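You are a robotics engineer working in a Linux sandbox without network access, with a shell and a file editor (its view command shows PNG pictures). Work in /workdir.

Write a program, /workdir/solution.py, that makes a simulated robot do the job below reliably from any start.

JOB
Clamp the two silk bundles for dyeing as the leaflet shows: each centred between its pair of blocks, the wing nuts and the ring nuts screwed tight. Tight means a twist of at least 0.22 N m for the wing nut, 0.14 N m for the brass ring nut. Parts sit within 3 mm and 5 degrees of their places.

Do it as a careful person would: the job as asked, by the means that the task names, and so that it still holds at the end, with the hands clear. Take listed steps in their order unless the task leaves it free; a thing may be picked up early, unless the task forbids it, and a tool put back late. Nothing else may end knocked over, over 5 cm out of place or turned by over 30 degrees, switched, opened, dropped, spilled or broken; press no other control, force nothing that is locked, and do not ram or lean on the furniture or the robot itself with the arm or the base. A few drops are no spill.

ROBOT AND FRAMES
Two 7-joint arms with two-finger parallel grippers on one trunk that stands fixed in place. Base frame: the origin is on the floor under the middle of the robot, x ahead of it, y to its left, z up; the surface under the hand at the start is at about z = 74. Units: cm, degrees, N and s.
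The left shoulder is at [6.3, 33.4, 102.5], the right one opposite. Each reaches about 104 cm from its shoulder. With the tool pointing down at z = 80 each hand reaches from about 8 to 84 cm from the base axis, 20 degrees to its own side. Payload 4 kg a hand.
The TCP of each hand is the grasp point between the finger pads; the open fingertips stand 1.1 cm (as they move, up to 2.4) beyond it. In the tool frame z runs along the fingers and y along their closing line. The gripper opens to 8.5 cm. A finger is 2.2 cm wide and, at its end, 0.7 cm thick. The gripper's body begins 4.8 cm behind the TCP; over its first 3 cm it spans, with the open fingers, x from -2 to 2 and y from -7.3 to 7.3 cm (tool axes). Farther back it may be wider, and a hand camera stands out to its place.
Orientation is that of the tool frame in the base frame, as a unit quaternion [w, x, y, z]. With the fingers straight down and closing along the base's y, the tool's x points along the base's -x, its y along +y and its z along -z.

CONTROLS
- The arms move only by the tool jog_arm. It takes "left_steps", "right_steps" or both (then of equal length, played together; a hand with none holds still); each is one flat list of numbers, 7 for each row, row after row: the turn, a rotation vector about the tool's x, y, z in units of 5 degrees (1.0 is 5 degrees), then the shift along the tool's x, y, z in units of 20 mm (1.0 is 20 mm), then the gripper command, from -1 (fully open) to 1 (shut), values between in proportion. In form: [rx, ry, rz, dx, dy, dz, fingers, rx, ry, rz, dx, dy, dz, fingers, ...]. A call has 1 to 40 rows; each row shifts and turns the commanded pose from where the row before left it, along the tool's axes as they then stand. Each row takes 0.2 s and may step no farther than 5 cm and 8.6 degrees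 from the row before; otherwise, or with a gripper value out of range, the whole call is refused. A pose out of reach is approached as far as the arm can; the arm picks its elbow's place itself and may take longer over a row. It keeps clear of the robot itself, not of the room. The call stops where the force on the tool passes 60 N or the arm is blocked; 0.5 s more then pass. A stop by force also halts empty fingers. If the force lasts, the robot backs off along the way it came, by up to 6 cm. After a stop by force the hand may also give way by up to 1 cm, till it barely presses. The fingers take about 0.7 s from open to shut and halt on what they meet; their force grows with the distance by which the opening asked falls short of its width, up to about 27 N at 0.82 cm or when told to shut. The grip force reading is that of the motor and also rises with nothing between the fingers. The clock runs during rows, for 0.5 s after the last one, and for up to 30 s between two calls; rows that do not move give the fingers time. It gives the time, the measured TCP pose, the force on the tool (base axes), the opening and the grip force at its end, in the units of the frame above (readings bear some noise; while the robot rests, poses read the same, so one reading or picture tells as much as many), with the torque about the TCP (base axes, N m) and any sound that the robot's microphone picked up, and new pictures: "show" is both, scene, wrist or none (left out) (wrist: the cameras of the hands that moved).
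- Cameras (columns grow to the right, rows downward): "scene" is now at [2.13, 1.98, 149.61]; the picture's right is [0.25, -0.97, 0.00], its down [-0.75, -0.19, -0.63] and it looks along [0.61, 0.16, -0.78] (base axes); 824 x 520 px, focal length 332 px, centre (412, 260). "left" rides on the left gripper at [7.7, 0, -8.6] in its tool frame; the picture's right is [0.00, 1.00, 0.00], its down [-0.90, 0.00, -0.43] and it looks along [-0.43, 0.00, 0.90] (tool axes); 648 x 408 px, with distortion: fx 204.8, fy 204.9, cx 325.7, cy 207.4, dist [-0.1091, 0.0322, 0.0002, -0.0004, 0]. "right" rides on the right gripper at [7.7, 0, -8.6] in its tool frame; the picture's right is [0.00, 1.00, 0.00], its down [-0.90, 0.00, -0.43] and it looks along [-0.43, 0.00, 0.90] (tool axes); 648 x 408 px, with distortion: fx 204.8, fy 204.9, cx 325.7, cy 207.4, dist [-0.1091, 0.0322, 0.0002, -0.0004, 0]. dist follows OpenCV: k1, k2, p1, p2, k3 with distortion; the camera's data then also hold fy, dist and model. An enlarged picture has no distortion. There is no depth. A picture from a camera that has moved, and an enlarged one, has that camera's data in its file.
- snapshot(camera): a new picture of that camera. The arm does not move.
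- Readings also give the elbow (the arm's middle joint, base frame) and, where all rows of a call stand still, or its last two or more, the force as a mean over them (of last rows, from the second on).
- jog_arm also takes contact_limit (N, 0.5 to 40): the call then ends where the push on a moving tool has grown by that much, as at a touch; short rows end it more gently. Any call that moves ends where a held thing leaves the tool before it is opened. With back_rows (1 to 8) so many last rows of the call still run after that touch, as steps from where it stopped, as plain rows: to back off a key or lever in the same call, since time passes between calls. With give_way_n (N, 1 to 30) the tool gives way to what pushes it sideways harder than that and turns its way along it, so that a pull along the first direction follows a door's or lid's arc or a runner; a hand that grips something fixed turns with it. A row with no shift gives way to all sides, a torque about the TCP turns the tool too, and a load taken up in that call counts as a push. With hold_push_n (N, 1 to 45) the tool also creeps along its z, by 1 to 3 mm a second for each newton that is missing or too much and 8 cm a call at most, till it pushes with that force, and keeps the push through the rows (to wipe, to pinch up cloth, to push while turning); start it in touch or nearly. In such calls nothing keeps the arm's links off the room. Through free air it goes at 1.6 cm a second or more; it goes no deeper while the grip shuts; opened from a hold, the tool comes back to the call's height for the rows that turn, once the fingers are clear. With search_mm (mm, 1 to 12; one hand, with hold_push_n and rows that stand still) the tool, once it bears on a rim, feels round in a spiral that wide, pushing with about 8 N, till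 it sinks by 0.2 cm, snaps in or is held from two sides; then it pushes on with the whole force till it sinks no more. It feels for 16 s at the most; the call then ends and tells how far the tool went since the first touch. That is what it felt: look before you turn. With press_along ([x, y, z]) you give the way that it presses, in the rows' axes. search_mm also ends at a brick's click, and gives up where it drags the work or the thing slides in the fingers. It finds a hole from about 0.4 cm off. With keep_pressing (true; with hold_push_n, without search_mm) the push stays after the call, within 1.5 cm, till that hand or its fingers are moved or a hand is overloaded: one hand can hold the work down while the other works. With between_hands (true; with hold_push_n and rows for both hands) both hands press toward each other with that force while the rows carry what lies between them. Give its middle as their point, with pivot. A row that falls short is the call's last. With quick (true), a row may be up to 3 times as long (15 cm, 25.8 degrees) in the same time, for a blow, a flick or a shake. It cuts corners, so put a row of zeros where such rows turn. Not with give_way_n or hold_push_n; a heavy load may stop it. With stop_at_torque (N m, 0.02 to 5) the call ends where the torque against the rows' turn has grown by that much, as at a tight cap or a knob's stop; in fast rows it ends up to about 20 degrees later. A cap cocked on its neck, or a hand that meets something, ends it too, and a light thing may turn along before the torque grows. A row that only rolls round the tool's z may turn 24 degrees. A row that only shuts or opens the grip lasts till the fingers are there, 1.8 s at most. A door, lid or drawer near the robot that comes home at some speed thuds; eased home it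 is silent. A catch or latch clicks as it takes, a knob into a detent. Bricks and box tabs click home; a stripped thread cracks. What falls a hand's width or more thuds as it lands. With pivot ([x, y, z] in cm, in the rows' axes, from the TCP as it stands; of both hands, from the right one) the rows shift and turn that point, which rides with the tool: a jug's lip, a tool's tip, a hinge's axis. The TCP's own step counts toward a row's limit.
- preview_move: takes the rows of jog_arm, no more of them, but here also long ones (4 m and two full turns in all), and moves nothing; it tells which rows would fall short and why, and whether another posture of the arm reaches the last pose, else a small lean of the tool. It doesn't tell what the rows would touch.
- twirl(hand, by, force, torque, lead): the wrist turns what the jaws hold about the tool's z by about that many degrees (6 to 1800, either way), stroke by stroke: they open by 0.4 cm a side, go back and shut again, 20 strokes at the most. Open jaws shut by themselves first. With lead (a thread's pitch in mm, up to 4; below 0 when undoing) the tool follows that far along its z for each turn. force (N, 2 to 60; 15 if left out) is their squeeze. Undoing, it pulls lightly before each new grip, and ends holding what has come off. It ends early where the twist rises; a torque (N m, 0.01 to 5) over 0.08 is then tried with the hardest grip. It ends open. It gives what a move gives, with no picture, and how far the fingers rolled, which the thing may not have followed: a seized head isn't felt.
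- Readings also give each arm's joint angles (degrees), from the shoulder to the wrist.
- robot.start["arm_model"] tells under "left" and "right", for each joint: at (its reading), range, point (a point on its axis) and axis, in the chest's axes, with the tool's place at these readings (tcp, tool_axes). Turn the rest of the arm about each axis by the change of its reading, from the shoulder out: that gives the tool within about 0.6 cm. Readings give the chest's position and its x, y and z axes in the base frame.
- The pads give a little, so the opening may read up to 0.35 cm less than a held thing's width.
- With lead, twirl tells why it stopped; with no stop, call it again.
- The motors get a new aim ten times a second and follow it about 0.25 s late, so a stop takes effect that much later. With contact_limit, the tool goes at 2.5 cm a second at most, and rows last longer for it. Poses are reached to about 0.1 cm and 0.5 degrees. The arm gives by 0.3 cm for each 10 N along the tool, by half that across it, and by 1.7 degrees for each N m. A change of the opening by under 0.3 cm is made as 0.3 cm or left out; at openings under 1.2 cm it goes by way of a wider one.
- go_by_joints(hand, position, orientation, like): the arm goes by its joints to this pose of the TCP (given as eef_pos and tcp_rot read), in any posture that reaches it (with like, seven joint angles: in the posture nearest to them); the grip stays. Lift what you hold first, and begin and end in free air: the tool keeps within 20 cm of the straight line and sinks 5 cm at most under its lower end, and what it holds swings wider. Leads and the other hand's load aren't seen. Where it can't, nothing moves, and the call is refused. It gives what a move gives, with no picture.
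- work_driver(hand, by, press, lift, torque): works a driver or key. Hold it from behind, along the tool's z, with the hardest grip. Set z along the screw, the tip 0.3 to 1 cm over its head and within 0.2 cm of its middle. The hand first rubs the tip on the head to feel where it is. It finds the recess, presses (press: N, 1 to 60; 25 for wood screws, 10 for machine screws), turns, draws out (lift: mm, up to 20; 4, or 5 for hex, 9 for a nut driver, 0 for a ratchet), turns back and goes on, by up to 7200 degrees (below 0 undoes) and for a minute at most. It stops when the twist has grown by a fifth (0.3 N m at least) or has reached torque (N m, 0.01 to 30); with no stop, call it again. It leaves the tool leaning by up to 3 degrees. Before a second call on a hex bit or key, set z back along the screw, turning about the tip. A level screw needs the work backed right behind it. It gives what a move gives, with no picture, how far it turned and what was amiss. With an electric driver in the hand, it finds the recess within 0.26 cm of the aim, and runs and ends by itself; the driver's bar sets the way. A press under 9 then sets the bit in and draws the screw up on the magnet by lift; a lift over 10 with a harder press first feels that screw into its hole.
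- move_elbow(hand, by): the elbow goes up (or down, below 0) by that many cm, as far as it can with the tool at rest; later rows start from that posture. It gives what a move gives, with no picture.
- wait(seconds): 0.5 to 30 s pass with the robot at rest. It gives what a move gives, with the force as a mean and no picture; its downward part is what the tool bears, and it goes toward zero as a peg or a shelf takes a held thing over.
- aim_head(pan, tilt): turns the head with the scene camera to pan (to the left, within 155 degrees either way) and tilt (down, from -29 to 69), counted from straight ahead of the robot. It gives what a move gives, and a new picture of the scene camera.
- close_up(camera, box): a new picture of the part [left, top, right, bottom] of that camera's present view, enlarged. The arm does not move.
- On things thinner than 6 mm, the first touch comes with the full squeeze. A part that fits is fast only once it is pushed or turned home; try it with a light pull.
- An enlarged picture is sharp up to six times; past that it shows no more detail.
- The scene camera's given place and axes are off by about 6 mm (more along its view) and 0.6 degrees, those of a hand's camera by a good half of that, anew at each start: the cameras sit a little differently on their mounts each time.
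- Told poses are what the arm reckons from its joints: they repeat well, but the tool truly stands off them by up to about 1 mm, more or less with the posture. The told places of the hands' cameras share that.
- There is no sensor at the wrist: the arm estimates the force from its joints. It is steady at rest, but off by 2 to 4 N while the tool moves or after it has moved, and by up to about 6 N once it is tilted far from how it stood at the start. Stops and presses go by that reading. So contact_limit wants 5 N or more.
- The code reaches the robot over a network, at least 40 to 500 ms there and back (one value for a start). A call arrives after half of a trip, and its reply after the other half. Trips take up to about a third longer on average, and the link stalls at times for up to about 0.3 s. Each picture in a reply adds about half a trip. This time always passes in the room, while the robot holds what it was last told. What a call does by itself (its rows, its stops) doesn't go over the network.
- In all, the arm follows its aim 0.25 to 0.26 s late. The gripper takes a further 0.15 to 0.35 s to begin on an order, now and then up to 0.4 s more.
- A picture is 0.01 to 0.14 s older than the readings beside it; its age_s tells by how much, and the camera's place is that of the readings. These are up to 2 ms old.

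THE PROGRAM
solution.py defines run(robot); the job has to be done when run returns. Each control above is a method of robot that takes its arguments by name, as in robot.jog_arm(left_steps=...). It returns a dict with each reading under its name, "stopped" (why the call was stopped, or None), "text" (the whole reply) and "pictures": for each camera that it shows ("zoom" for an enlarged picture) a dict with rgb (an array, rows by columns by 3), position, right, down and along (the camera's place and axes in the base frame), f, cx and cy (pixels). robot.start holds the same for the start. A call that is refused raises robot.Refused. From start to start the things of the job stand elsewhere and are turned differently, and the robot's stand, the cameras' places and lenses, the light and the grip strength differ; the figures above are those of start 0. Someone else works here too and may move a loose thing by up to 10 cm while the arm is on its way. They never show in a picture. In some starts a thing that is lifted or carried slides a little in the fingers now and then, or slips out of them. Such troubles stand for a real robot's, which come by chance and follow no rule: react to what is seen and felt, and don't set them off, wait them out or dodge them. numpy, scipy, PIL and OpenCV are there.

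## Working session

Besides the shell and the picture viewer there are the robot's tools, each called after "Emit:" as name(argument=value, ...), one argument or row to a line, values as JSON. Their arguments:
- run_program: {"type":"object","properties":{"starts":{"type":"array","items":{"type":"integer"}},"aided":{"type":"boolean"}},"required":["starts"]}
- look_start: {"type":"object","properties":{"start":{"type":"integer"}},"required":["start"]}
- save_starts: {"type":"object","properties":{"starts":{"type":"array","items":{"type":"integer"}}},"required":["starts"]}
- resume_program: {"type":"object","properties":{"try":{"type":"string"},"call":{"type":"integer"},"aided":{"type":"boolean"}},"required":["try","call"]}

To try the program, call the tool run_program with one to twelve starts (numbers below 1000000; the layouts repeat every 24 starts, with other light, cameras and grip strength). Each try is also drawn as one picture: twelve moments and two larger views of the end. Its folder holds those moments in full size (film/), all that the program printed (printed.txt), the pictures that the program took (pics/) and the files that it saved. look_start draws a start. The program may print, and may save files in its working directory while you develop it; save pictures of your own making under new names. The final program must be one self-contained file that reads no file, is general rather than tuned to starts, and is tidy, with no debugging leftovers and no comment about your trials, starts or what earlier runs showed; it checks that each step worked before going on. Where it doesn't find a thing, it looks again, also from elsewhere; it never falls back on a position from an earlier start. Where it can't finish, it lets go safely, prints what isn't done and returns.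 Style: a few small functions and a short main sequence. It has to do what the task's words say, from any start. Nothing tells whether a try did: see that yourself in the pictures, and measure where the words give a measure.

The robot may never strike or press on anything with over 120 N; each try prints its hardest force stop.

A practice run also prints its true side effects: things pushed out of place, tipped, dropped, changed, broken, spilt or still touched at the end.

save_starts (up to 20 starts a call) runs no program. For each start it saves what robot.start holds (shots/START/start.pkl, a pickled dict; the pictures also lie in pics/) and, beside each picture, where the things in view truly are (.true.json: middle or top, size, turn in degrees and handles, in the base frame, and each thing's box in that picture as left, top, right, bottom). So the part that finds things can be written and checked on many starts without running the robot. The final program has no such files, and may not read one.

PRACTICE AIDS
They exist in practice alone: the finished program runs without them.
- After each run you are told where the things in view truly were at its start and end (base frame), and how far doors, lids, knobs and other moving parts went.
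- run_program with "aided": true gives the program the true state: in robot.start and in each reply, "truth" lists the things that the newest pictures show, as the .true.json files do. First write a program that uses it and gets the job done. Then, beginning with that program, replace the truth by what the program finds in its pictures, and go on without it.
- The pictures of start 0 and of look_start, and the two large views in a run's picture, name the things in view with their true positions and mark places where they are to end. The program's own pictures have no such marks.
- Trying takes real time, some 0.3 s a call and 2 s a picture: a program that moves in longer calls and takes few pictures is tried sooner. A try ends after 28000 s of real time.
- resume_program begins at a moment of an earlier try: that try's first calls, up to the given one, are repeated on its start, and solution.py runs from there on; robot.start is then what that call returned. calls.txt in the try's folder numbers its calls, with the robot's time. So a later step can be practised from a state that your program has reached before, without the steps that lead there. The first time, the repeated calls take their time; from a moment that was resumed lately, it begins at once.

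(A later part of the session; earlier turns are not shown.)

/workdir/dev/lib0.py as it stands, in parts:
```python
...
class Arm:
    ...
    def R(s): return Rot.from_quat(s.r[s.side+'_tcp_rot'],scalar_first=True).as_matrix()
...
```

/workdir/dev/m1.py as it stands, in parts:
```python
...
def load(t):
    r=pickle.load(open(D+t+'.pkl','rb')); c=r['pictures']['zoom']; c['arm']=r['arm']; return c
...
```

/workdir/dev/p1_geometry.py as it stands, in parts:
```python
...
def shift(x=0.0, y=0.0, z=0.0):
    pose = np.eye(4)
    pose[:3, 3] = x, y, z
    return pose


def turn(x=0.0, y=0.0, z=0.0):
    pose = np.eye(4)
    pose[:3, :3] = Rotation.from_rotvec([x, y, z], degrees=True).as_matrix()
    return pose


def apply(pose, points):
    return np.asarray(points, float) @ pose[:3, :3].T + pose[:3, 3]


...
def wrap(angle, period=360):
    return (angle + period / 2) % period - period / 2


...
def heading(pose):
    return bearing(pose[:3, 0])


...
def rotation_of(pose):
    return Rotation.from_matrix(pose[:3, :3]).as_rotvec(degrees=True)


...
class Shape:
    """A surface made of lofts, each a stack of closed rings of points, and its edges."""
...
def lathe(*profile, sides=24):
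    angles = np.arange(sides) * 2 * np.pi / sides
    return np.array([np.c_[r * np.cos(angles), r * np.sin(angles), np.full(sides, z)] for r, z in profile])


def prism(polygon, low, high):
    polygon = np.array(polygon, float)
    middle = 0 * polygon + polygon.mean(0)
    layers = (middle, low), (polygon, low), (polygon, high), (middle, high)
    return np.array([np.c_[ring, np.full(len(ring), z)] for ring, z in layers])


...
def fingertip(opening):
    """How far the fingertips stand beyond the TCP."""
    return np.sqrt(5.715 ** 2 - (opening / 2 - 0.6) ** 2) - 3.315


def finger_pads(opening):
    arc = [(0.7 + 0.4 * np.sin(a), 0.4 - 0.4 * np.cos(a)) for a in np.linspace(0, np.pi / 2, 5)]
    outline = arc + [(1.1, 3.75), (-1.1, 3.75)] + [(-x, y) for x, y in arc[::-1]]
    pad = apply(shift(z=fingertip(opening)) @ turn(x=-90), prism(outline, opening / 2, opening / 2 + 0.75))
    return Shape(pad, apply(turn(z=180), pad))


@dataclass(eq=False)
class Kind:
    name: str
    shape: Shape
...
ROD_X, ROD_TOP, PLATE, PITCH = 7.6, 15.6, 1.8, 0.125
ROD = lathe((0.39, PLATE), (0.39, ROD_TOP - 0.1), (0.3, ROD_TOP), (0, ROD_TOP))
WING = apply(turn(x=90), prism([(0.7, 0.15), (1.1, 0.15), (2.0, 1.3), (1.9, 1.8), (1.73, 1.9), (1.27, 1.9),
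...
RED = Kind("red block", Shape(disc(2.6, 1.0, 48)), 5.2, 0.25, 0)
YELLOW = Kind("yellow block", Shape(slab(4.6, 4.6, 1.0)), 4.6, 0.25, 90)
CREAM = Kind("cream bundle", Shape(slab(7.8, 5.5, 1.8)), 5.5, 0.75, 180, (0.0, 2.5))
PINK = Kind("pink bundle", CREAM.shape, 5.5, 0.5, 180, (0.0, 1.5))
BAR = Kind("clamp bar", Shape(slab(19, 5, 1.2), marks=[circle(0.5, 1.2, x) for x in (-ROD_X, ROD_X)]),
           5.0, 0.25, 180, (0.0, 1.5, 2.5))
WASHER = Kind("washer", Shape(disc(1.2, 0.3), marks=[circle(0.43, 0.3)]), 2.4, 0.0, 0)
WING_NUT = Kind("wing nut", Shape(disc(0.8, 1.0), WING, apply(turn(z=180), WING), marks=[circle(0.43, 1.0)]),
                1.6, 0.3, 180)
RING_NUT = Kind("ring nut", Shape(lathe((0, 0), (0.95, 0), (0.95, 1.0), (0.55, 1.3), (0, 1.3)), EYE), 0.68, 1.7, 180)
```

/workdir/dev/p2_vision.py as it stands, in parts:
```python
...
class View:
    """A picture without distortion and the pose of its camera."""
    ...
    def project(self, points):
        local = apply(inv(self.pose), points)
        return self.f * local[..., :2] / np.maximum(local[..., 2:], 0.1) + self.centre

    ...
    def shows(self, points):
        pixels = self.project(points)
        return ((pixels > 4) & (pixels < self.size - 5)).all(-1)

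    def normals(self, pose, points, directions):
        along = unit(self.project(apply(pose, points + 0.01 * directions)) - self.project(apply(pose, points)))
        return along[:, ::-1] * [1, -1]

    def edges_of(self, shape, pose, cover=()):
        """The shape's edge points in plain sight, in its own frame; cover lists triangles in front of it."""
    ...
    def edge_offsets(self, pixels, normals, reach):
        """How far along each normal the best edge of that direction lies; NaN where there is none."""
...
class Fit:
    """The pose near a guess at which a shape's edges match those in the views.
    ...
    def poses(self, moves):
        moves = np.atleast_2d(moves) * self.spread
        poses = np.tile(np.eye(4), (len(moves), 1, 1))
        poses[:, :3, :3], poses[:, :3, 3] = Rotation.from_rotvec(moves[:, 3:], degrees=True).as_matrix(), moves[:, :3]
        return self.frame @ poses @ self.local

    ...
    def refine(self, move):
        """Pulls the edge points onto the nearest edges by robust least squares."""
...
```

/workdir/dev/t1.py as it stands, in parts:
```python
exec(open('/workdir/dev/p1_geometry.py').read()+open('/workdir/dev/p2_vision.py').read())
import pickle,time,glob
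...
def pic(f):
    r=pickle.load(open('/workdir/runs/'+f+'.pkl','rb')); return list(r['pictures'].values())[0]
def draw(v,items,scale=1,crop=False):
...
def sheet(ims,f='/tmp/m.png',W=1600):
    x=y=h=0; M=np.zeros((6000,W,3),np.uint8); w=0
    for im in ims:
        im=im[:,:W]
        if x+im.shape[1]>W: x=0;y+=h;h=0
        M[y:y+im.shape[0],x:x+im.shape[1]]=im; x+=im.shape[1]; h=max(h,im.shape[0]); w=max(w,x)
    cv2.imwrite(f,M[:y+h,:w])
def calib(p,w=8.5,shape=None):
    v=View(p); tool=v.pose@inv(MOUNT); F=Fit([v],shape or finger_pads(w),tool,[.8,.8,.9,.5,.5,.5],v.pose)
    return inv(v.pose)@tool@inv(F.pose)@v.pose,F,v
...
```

View /tmp/m.png

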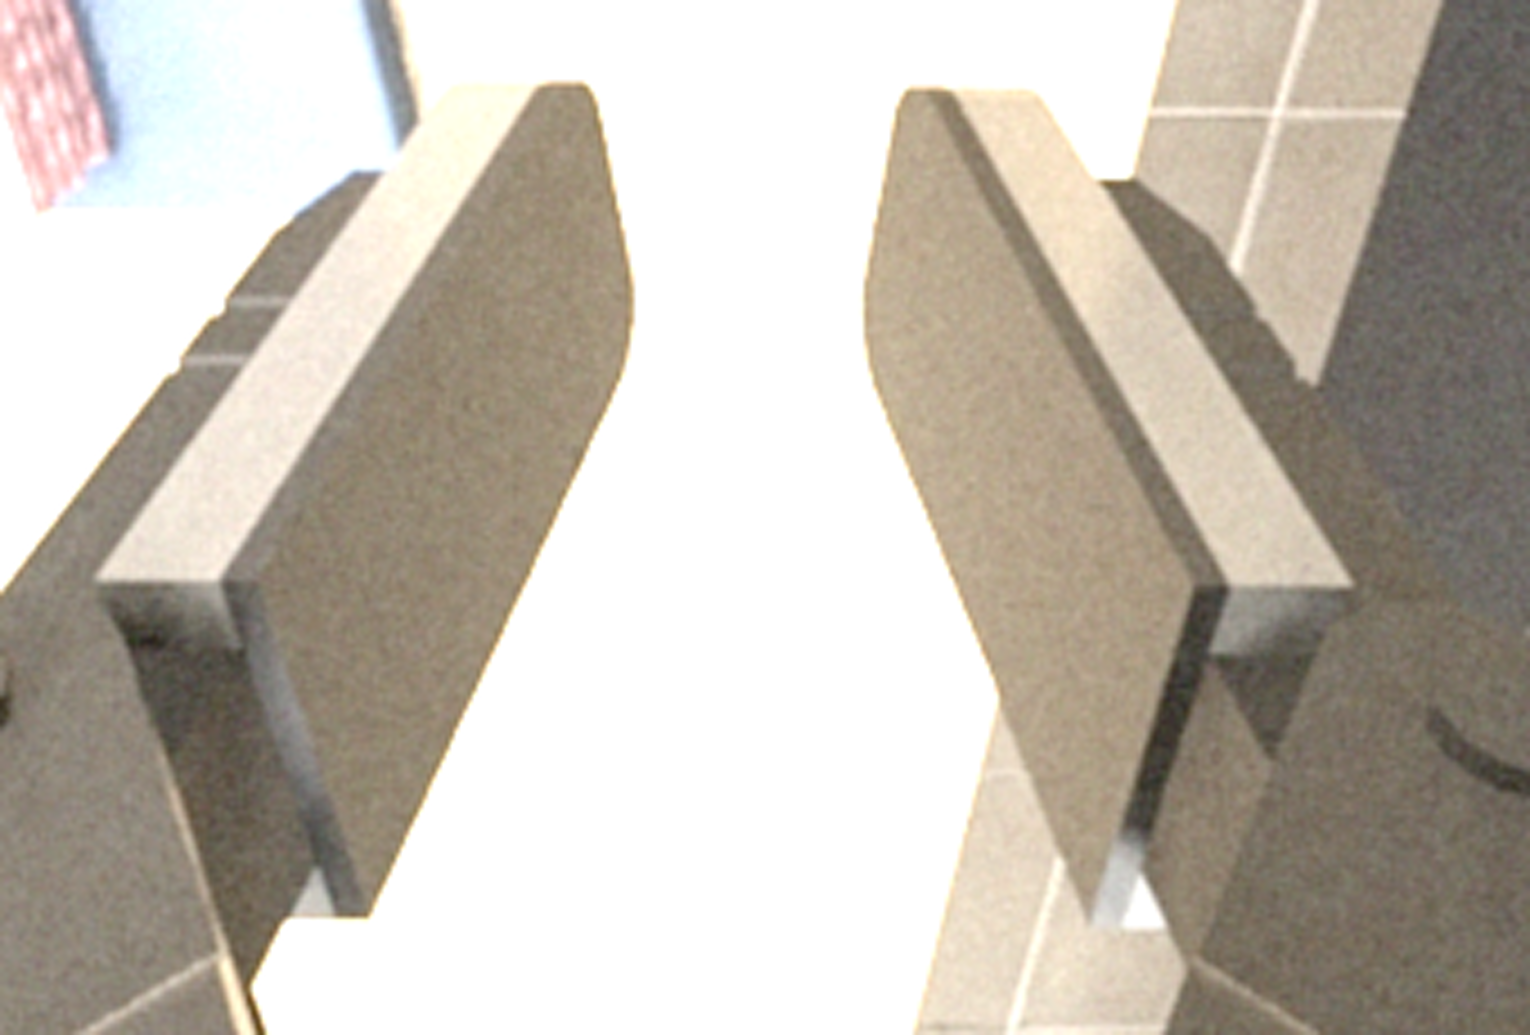

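```bash
cd /workdir && cat > dev/t2.py <<'E'
exec(open('/workdir/dev/t1.py').read().split("if __name__")[0])
def pads(opening,r=.55,t1=.13,t2=.67,L=3.75,hw=1.1,gap=0):
    arc = [(hw-r + r * np.sin(a), r - r * np.cos(a)) for a in np.linspace(0, np.pi / 2, 6)]
    outline = arc + [(hw, L), (-hw, L)] + [(-x, y) for x, y in arc[::-1]]
    T=shift(y=opening/2+gap,z=fingertip(opening)) @ turn(x=-90)
    return Shape(*[apply(turn(z=a)@T,prism(outline,lo,hi)) for a in(0,180) for lo,hi in((0,t1),(t1,t2))])
if __name__=='__main__':
    files=[('005_start2/fing8.5',8.5)]+[(f'012_start{s}/{h}8.5',8.5) for s in (5,7,12,17) for h in('left','right')]
    Fs=[calib(pic(f),w,pads(w))[1] for f,w in files]
    def score(p):
        sh=pads(8.5,**p); tot=[]
        for F in Fs:
            G=Fit.__new__(Fit); G.views,G.shape,G.cover,G.spread,G.frame=F.views,sh,(),F.spread,F.frame; G.local=inv(G.frame)@F.pose
            tot.append(G.refine(np.zeros(6))[0])
        return np.mean(tot)
    p=dict(r=.55,t1=.13,t2=.67,L=3.75,hw=1.1,gap=0); best=score(p); print(best)
    for st in (.04,.02,.01):
        for it in range(2):
            for k in p:
                for s in (1,-1):
                    while True:
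                        q=dict(p); q[k]+=s*st; sc=score(q)
                        if sc>best: p,best=q,sc
                        else: break
        print({k:round(v,3) for k,v in p.items()},best)
E
time python3 dev/t2.py
```

```text
0.755577291684561
{'r': 0.51, 't1': 0.17, 't2': 0.67, 'L': 3.75, 'hw': 1.1, 'gap': 0.04} 0.8196832989587516
{'r': 0.51, 't1': 0.15, 't2': 0.67, 'L': 3.75, 'hw': 1.1, 'gap': 0.04} 0.8350389027312597
{'r': 0.51, 't1': 0.16, 't2': 0.67, 'L': 3.77, 'hw': 1.1, 'gap': 0.05} 0.8415898884004686
real	0m10.083s
user	0m10.157s
sys	0m0.128s
```

```bash
cd /workdir && cat > dev/t3.py <<'E'
exec(open('/workdir/dev/t2.py').read().split("if __name__=='__main__'")[0])
def T6(x): return shift(*x[:3])@turn(*x[3:6])
def joint(items,x0,sig,verbose=True):
    """items: f(x)-> list of (picture view, K, shape_pose), shapes fixed"""
    x=np.array(x0,float)
    for reach in (12,8,5,4,3,2,2,2):
        cur=items(x); J=[];R=[]
        pert=[items(x+1e-3*np.eye(len(x))[i]) for i in range(len(x))]
        for n,(v,cam,shape,pose) in enumerate(cur):
            v.pose=cam; P,D=v.edges_of(shape,pose)
            if not len(P): continue
            px=v.project(apply(pose,P)); N=v.normals(pose,P,D); o=np.nan_to_num(v.edge_offsets(px,N,reach),nan=1e6); cols=[]
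            for pp in pert:
                v.pose=pp[n][1]; cols.append(((v.project(apply(pp[n][3],P))-px)*N).sum(1)/1e-3)
            v.pose=cam; J.append(np.array(cols).T); R.append(o)
        per=[np.round(np.exp(-(r/1.5)**2).mean(),2) for r in R]
        J=np.concatenate(J);R=np.concatenate(R); s=np.zeros(len(x)); Pr=np.diag(8/np.array(sig)**2)
        for _ in range(4):
            w=1/(1+((R-J@s)*2/reach)**2)**2; s=np.linalg.solve(J.T*w@J+Pr,J.T*w@R-Pr@(x-x0))
        x=x+s
    if verbose: print(np.array(per))
    return x
if __name__=='__main__':
    names=[f'{k}{a}' for k in('base','circ') for a in(-120,-50,20,90,160)]+[f'{k}{a}' for k in('rodA','rodB') for a in(-50,20,90)]
    V=[View(pic('005_start2/'+n)) for n in names]; told=[v.pose.copy() for v in V]
    for dc in (0,.5):
      for v in V: v.centre=v.centre+dc
      x=joint(lambda x:[(v,t@T6(x),BASE.shape,shift(59.5,-3.5,74.87)@T6(x[6:])@turn(z=90)) for v,t in zip(V,told)],[.25,.05,.5,0,0,0]+[0]*6,[1,1,1,1,1,1,1,1,1,.2,.2,1])
      print(x,'tcp',apply(MOUNT@T6(x)@inv(MOUNT),[0,0,2]))
    for v in V: v.centre=v.centre-.5
    for gap in(0,.025,.05):
      for w,f in((8.5,'8.5'),(5.72,'5.7'),(2.4,'2.4')):
        r=pickle.load(open(f'/workdir/runs/005_start2/fing{f}.pkl','rb')); w=r['arm']['right_gripper_width']
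        K,F,v=calib(pic('005_start2/fing'+f),w,pads(w,.5,.15,.66,gap=gap)); print(gap,w,K[:3,3],rotation_of(K),round(F.support,2),'tcp',apply(MOUNT@K@inv(MOUNT),[0,0,2]))
    sheet([draw(V[i],[(BASE.shape,shift(59.5,-3.5,74.87)@T6(x[6:])@turn(z=90))],1.2) for i in(0,2,7,10,12,14)])
E
time python3 dev/t3.py
```

```text
[0.83 0.78 0.86 0.87 0.69 0.84 0.86 0.82 0.89 0.66 0.66 0.63 0.58 0.07 0.66 0.46]
[ 0.25   0.49  -0.561 -0.389  0.177  0.03  -0.252  0.053  0.994  0.107  0.484  0.396] tcp [-0.272  0.289  1.231]
[0.78 0.75 0.86 0.83 0.69 0.84 0.87 0.81 0.89 0.64 0.66 0.62 0.57 0.07 0.65 0.46]
[ 0.249  0.469 -0.517 -0.413  0.205  0.036 -0.252  0.051  0.942  0.102  0.484  0.393] tcp [-0.277  0.294  1.276]
0 8.53 [0.298 0.1   0.642] [-0.066  0.009  0.301] 0.85 tcp [-0.379  0.288  2.528]
0 5.72 [0.299 0.11  0.655] [-0.048 -0.015  0.27 ] 0.86 tcp [-0.389  0.285  2.537]
0 2.4 [0.292 0.157 0.728] [0.093 0.006 0.232] 0.81 tcp [-0.438  0.283  2.602]
0.025 8.53 [0.299 0.074 0.602] [-0.115  0.015  0.301] 0.84 tcp [-0.347  0.29   2.496]
0.025 5.72 [0.301 0.076 0.588] [-0.11  -0.014  0.261] 0.85 tcp [-0.342  0.287  2.483]
0.025 2.4 [0.302 0.082 0.578] [-0.102 -0.02   0.239] 0.84 tcp [-0.342  0.287  2.473]
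0.05 8.53 [0.295 0.053 0.561] [-0.141  0.041  0.293] 0.81 tcp [-0.315  0.292  2.464]
0.05 5.72 [0.298 0.05  0.52 ] [-0.133  0.007  0.223] 0.82 tcp [-0.294  0.29   2.43 ]
0.05 2.4 [0.3   0.026 0.423] [-0.21  -0.007  0.154] 0.8 tcp [-0.244  0.292  2.342]
real	0m3.392s
user	0m3.413s
sys	0m0.151s
```

View /tmp/m.png

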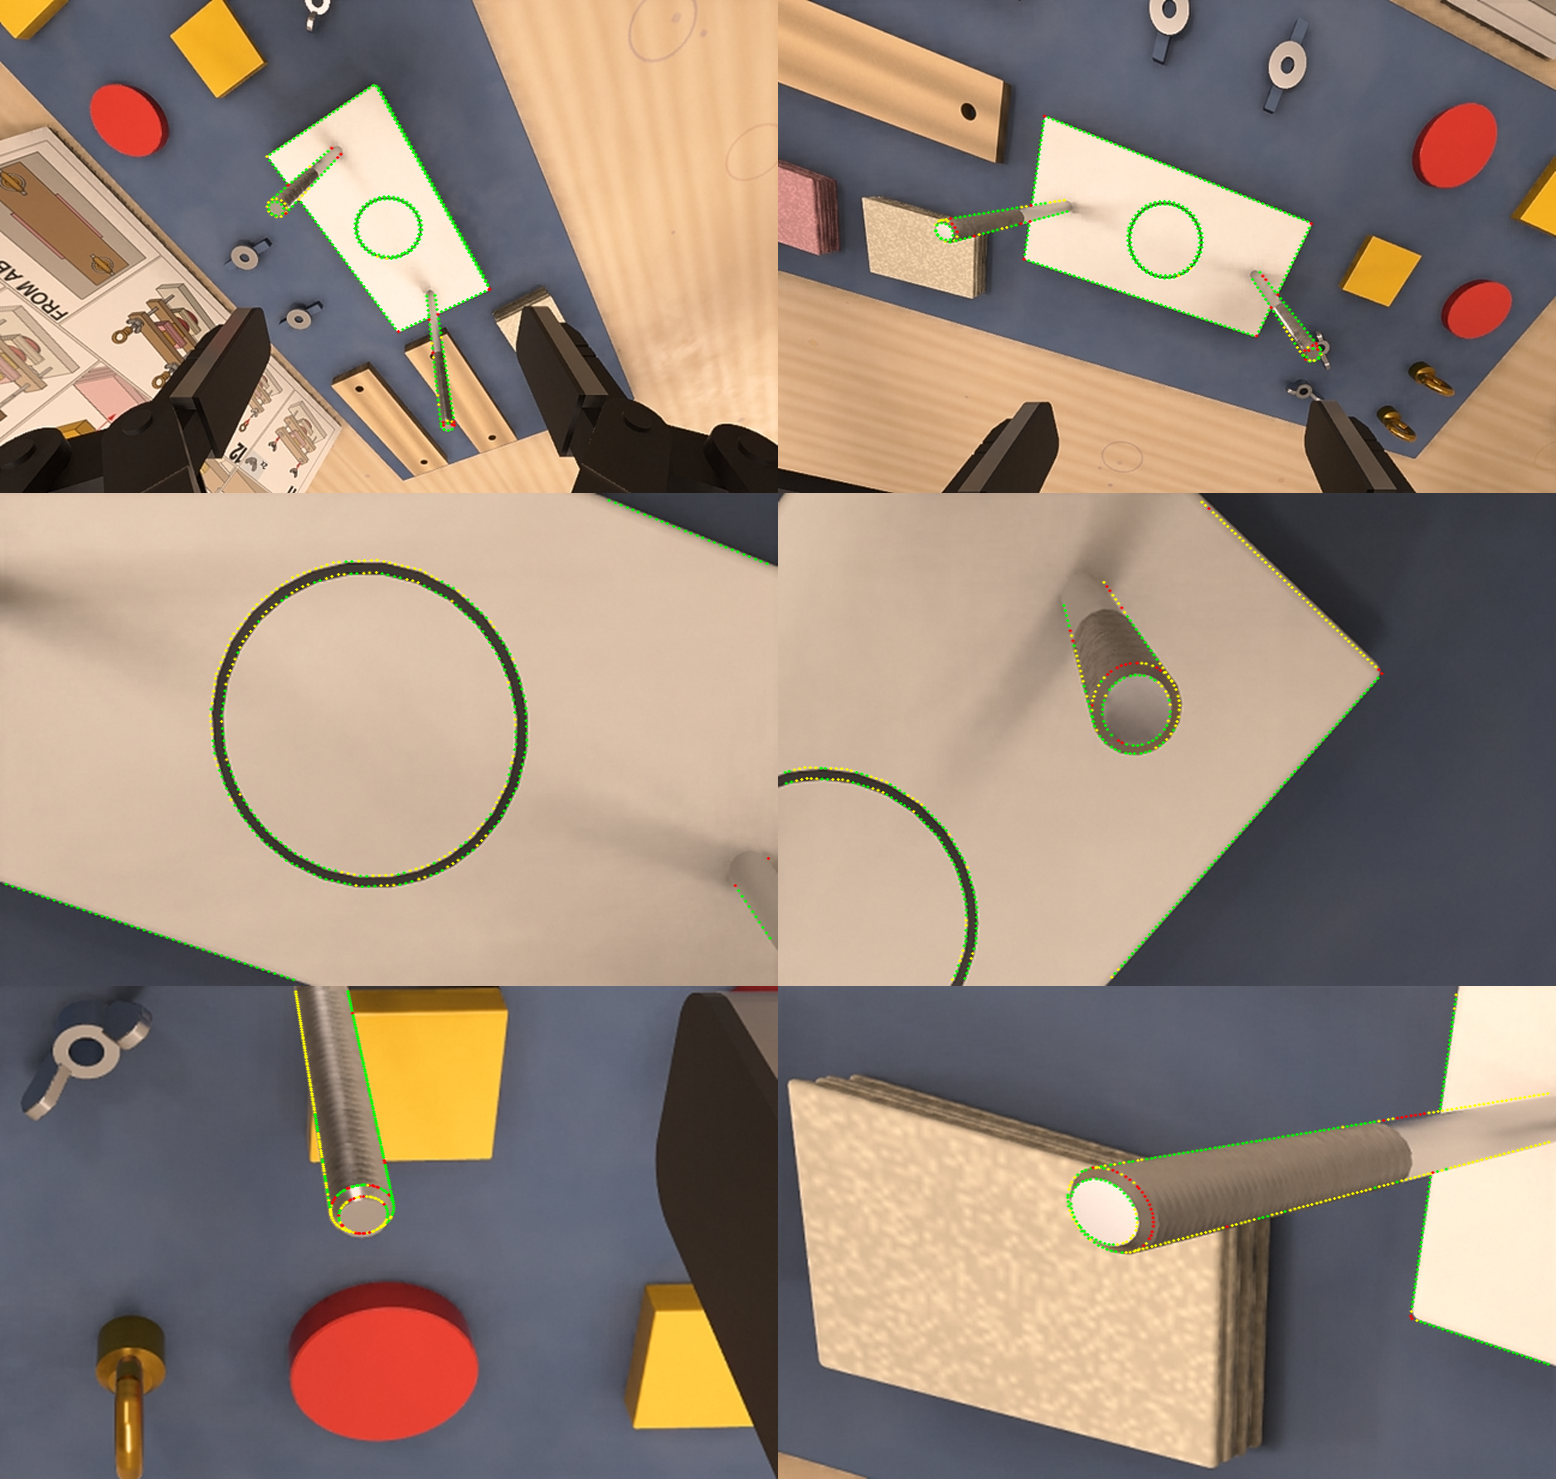

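```bash
cd /workdir && python3 - <<'E'
s=open('dev/p1_geometry.py').read()
a=s.index('def finger_pads'); b=s.index('@dataclass(eq=False)\nclass Kind')
s=s[:a]+'''def finger_pads(opening):
    """Both pads in the tool's frame, each a layer of rubber on a plate with round corners."""
    arc = [(0.6 + 0.5 * np.sin(a), 0.5 - 0.5 * np.cos(a)) for a in np.linspace(0, np.pi / 2, 6)]
    outline = arc + [(1.1, 3.75), (-1.1, 3.75)] + [(-x, y) for x, y in arc[::-1]]
    pad = shift(y=opening / 2 + 0.025, z=fingertip(opening)) @ turn(x=-90)
    return Shape(*[apply(turn(z=side) @ pad, prism(outline, *layer))
                   for side in (0, 180) for layer in ((0, 0.15), (0.15, 0.66))])


'''+s[b:]
s=s.replace('lathe((0.39, PLATE), (0.39, ROD_TOP - 0.1)','lathe((0.4, PLATE), (0.4, ROD_TOP - 0.1)')
open('dev/p1_geometry.py','w').write(s)
E
cat > dev/t4.py <<'E'
exec(open('/workdir/dev/t1.py').read().split("if __name__")[0])
K,_,_=calib(pic('005_start2/fing8.5'),8.53)
KINDS={'red':RED,'yellow':YELLOW,'cream':CREAM,'pink':PINK,'clamp bar':BAR,'steel':WASHER,'wing':WING_NUT,'brass':RING_NUT}
def true_parts(truth):
    out=[]
    for t in truth:
        k=[v for n,v in KINDS.items() if t['name'].startswith(n)]
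        if k: out.append((k[0],t))
    return out
if __name__=='__main__':
  ims=[]
  for n in ['wing0','wing90','wingside','ring0','ring90','ringside','rodB20','rodA90','base20']:
    r=pickle.load(open(f'/workdir/runs/005_start2/{n}.pkl','rb')); v=View(pic('005_start2/'+n),K)
    for k,t in true_parts(r['truth']):
        g=shift(*t['centre'][:2],t['foot_top_z'][0])@turn(z=t['yaw']+(90 if k in(CREAM,PINK,BAR,WING_NUT,RING_NUT) else 0))
        if not v.shows(apply(g,k.shape.corners)).mean()>.8: continue
        if n.startswith(('wing','ring')) and k.name[:4]!=n[:4]: continue
        F=Fit([v],k.shape,g,[.6,.6,.25,.5,.5,6*(k.period>0)])
        print(n,k.name,t['yaw'],(F.pose-g)[:3,3],round(wrap(heading(F.pose)-heading(g)),1),round(F.support,2))
        ims.append(draw(v,[(k.shape,F.pose)],2,True))
  sheet(ims)
E
python3 dev/t4.py
```

```text
wing0 wing nut 90.0 [-0.099 -0.009  0.09 ] -1.0 0.42
wing90 wing nut 90.0 [-0.187  0.097  0.092] 0.6 0.34
wingside wing nut 90.0 [-0.198  0.032 -0.046] -4.6 0.32
ring0 ring nut 90.0 [-0.009 -0.031  0.008] 2.2 0.1
ring90 ring nut 90.0 [-0.205 -0.005 -0.018] 0.4 0.22
ringside ring nut 90.0 [-0.189 -0.02  -0.019] -2.0 0.24
rodB20 cream bundle 93.0 [-0.803 -0.227 -0.012] 0.1 0.33
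rodA90 red block 90.0 [-0.222  0.107 -0.261] -0.0 0.72
rodA90 yellow block 90.0 [-0.222  0.072 -0.236] 0.2 0.64
rodA90 wing nut 42.0 [-0.223  0.185  0.017] 0.8 0.32
rodA90 ring nut 90.0 [-0.223  0.145 -0.056] 1.3 0.25
base20 red block 90.0 [-0.215  0.061 -0.198] -0.0 0.9
base20 red block 90.0 [-0.212  0.092 -0.126] -0.0 0.92
base20 cream bundle 93.0 [-0.865 -0.155  0.025] 1.6 0.41
base20 yellow block 90.0 [-0.212  0.075 -0.072] 0.1 0.86
base20 washer 90.0 [-0.243  0.051 -0.025] -0.0 0.95
base20 wing nut 42.0 [ 0.569  0.763 -0.102] 0.1 0.25
base20 ring nut 90.0 [-0.193  0.075 -0.002] -0.0 0.28
base20 wing nut 90.0 [-0.173  0.043  0.01 ] 0.0 0.3
base20 ring nut 90.0 [-0.193  0.033  0.007] 0.1 0.32
```

View /tmp/m.png

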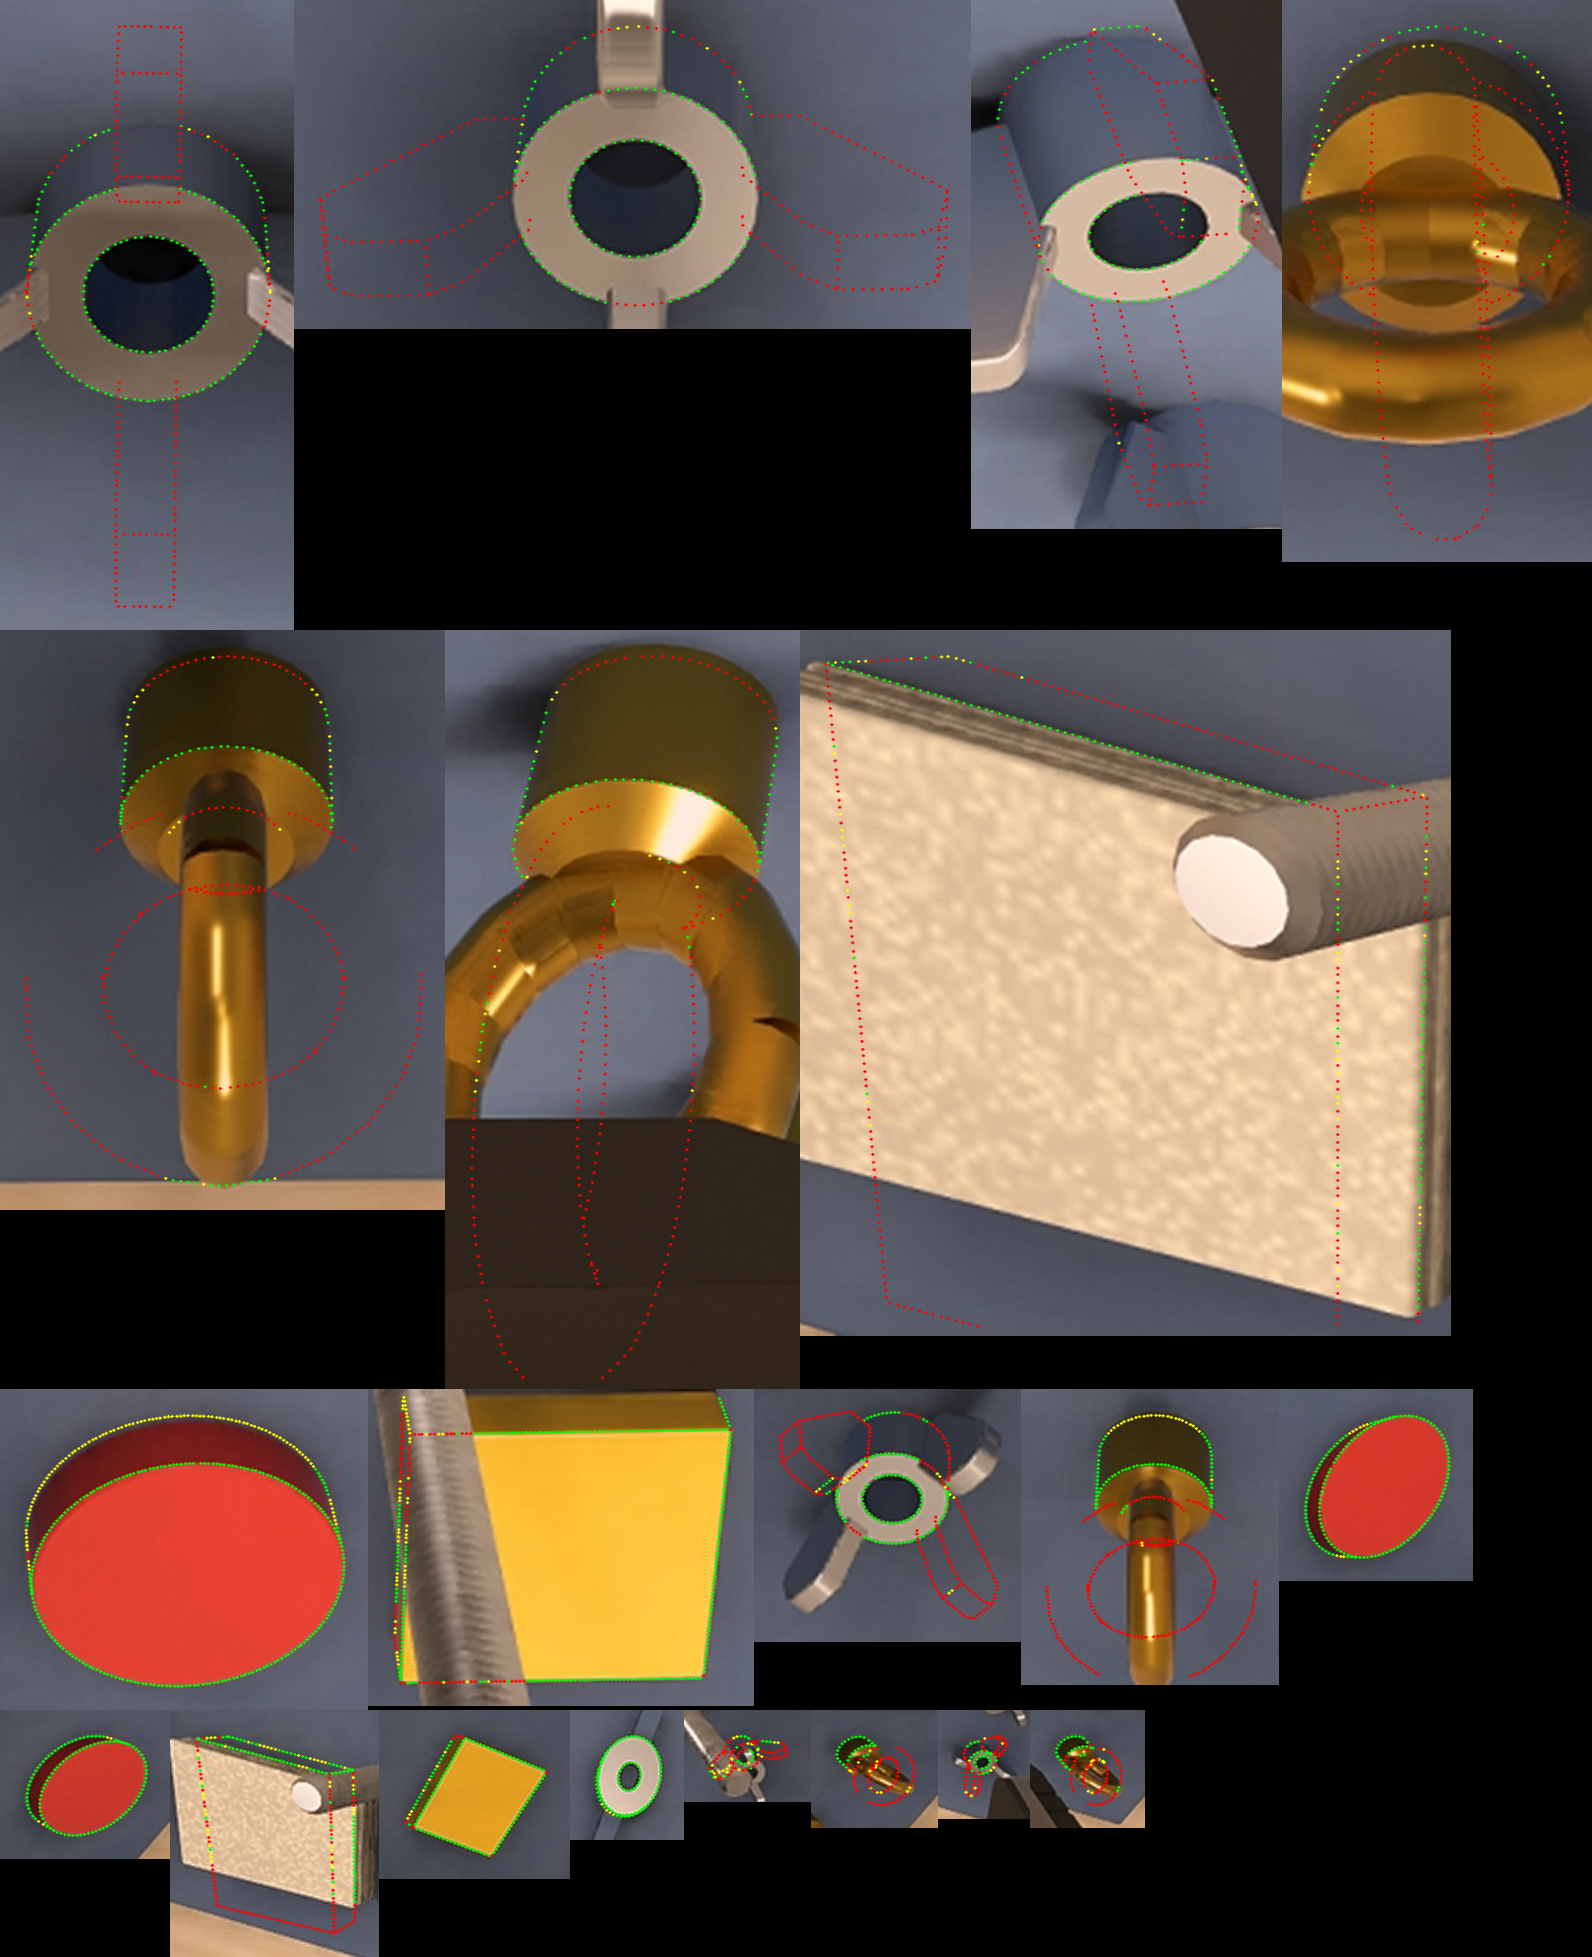

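```bash
cd /workdir && sed -i 's/+(90 if k in(CREAM,PINK,BAR,WING_NUT,RING_NUT) else 0)//; s/ims.append(draw(v,\[(k.shape,F.pose)\],2,True))/ims.append(draw(v,[(k.shape,F.pose)],1.4,True))/' dev/t4.py && python3 dev/t4.py
```

```text
wing0 wing nut 90.0 [-0.109 -0.01   0.07 ] -0.1 0.64
wing90 wing nut 90.0 [-0.191  0.09   0.079] -0.1 0.71
wingside wing nut 90.0 [-0.364  0.     0.059] -1.5 0.48
ring0 ring nut 90.0 [-0.087  0.021  0.149] 0.5 0.37
ring90 ring nut 90.0 [-0.199  0.11   0.081] 0.2 0.59
ringside ring nut 90.0 [-0.192 -0.015 -0.016] 3.9 0.33
rodB20 cream bundle 93.0 [-0.076  0.001 -0.007] 0.1 0.51
rodA90 red block 90.0 [-0.222  0.107 -0.261] -0.0 0.72
rodA90 yellow block 90.0 [-0.222  0.072 -0.236] 0.2 0.64
rodA90 wing nut 42.0 [-0.225  0.173 -0.005] -0.1 0.71
rodA90 ring nut 90.0 [-0.223  0.136 -0.056] -0.5 0.7
base20 red block 90.0 [-0.215  0.061 -0.198] -0.0 0.9
base20 red block 90.0 [-0.212  0.092 -0.126] -0.0 0.92
base20 cream bundle 93.0 [-0.243 -0.026  0.069] -0.5 0.73
base20 yellow block 90.0 [-0.212  0.075 -0.072] 0.1 0.86
base20 washer 90.0 [-0.243  0.051 -0.025] -0.0 0.95
base20 wing nut 42.0 [-0.193  0.058  0.004] 0.5 0.4
base20 ring nut 90.0 [-0.192  0.075 -0.027] -1.1 0.68
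base20 wing nut 90.0 [-0.172  0.057  0.006] 1.1 0.64
base20 ring nut 90.0 [-0.193  0.028 -0.014] -1.7 0.61
```

View /tmp/m.png

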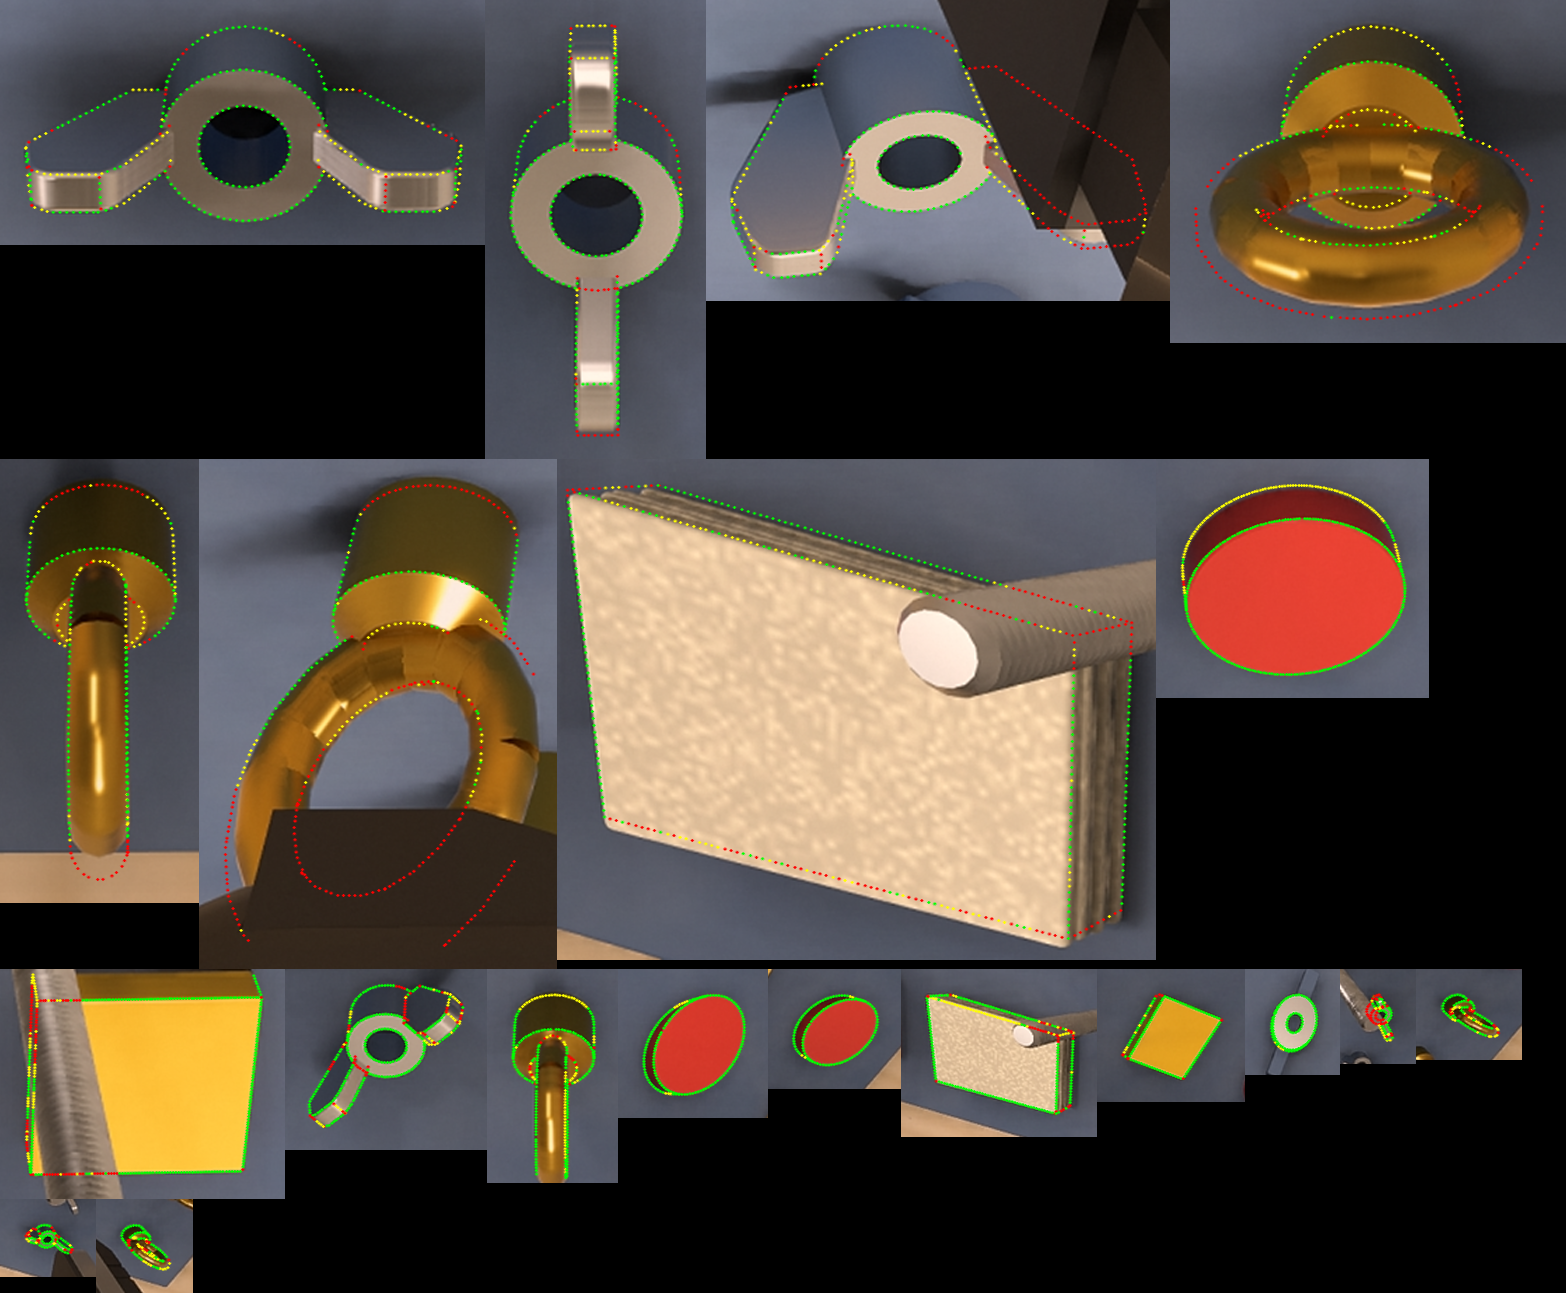

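```bash
cd /workdir && cat > dev/t5.py <<'E'
exec(open('/workdir/dev/t4.py').read().split("if __name__=='__main__'")[0])
def tune(make,p,Fs,steps=(.06,.03,.015)):
    def score(p,keep=False):
        sh=make(**p); tot=[]
        for F in Fs:
            G=Fit.__new__(Fit); G.views,G.shape,G.cover,G.spread,G.frame=F.views,sh,F.cover,F.spread,F.frame; G.local=inv(G.frame)@F.pose
            s,m=G.refine(np.zeros(6)); tot.append(s)
            if keep: F.pose=G.poses(m)[0]; F.shape=sh
        return np.mean(tot)
    best=score(p,True); print(best)
    for st in steps:
        for it in range(2):
            for k in p:
                for s in (1,-1):
                    while True:
                        q=dict(p); q[k]+=s*st; sc=score(q)
                        if sc>best: p,best=q,sc
                        else: break
            best=score(p,True)
        print({k:round(v,3) for k,v in p.items()},best)
    return p
def ring(r0=.95,h0=1.1,r1=.6,h1=1.35,zc=2.55,R=1.22,r=.33):
    return Shape(lathe((0,0),(r0,0),(r0,h0),(r1,h1),(0,h1)),apply(shift(z=zc)@turn(x=90),lathe(*[(R+r*np.cos(a),r*np.sin(a)) for a in np.linspace(0.3,0.3+2*np.pi,13)])))
if __name__=='__main__':
    Fs=[]
    for n in ['ring0','ring90','ringside','rodA90']:
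        r=pickle.load(open(f'/workdir/runs/005_start2/{n}.pkl','rb')); v=View(pic('005_start2/'+n),K)
        for k,t in true_parts(r['truth']):
            g=shift(*t['centre'][:2],t['foot_top_z'][0])@turn(z=t['yaw'])
            if k is RING_NUT and v.shows(apply(g,k.shape.corners)).mean()>.8: Fs.append(Fit([v],ring(),g,[.6,.6,.25,.5,.5,6])); print(t)
    tune(ring,dict(r0=.95,h0=1.1,r1=.6,h1=1.35,zc=2.55,R=1.22,r=.33),Fs)
    for F in Fs: print(F.pose[:3,3])
    sheet([draw(F.views[0],[(F.shape,F.pose)],1.4,True) for F in Fs])
E
python3 dev/t5.py
```

```text
{'name': 'brass ring nut', 'centre': [50.5, -30.5, 77.0], 'size': [3.3, 1.9, 4.2], 'yaw': 90.0, 'tilt': 0, 'foot_top_z': [74.9, 79.1]}
{'name': 'brass ring nut', 'centre': [50.5, -30.5, 77.0], 'size': [3.3, 1.9, 4.2], 'yaw': 90.0, 'tilt': 0, 'foot_top_z': [74.9, 79.1]}
{'name': 'brass ring nut', 'centre': [50.5, -30.5, 77.0], 'size': [3.3, 1.9, 4.2], 'yaw': 90.0, 'tilt': 0, 'foot_top_z': [74.9, 79.1]}
{'name': 'brass ring nut', 'centre': [56.0, -30.5, 77.0], 'size': [3.3, 1.9, 4.2], 'yaw': 90.0, 'tilt': 0, 'foot_top_z': [74.9, 79.1]}
0.7000834308291051
{'r0': 0.95, 'h0': 1.1, 'r1': 0.54, 'h1': 1.35, 'zc': 2.55, 'R': 1.22, 'r': 0.33} 0.704816280907876
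{'r0': 0.95, 'h0': 1.1, 'r1': 0.54, 'h1': 1.38, 'zc': 2.58, 'R': 1.19, 'r': 0.36} 0.7799528971142864
{'r0': 0.965, 'h0': 1.1, 'r1': 0.555, 'h1': 1.395, 'zc': 2.595, 'R': 1.205, 'r': 0.36} 0.7983413107353915
[ 50.281 -30.468  74.67 ]
[ 50.28  -30.791  74.529]
[ 50.532 -30.616  74.613]
[ 55.737 -30.991  74.207]
```

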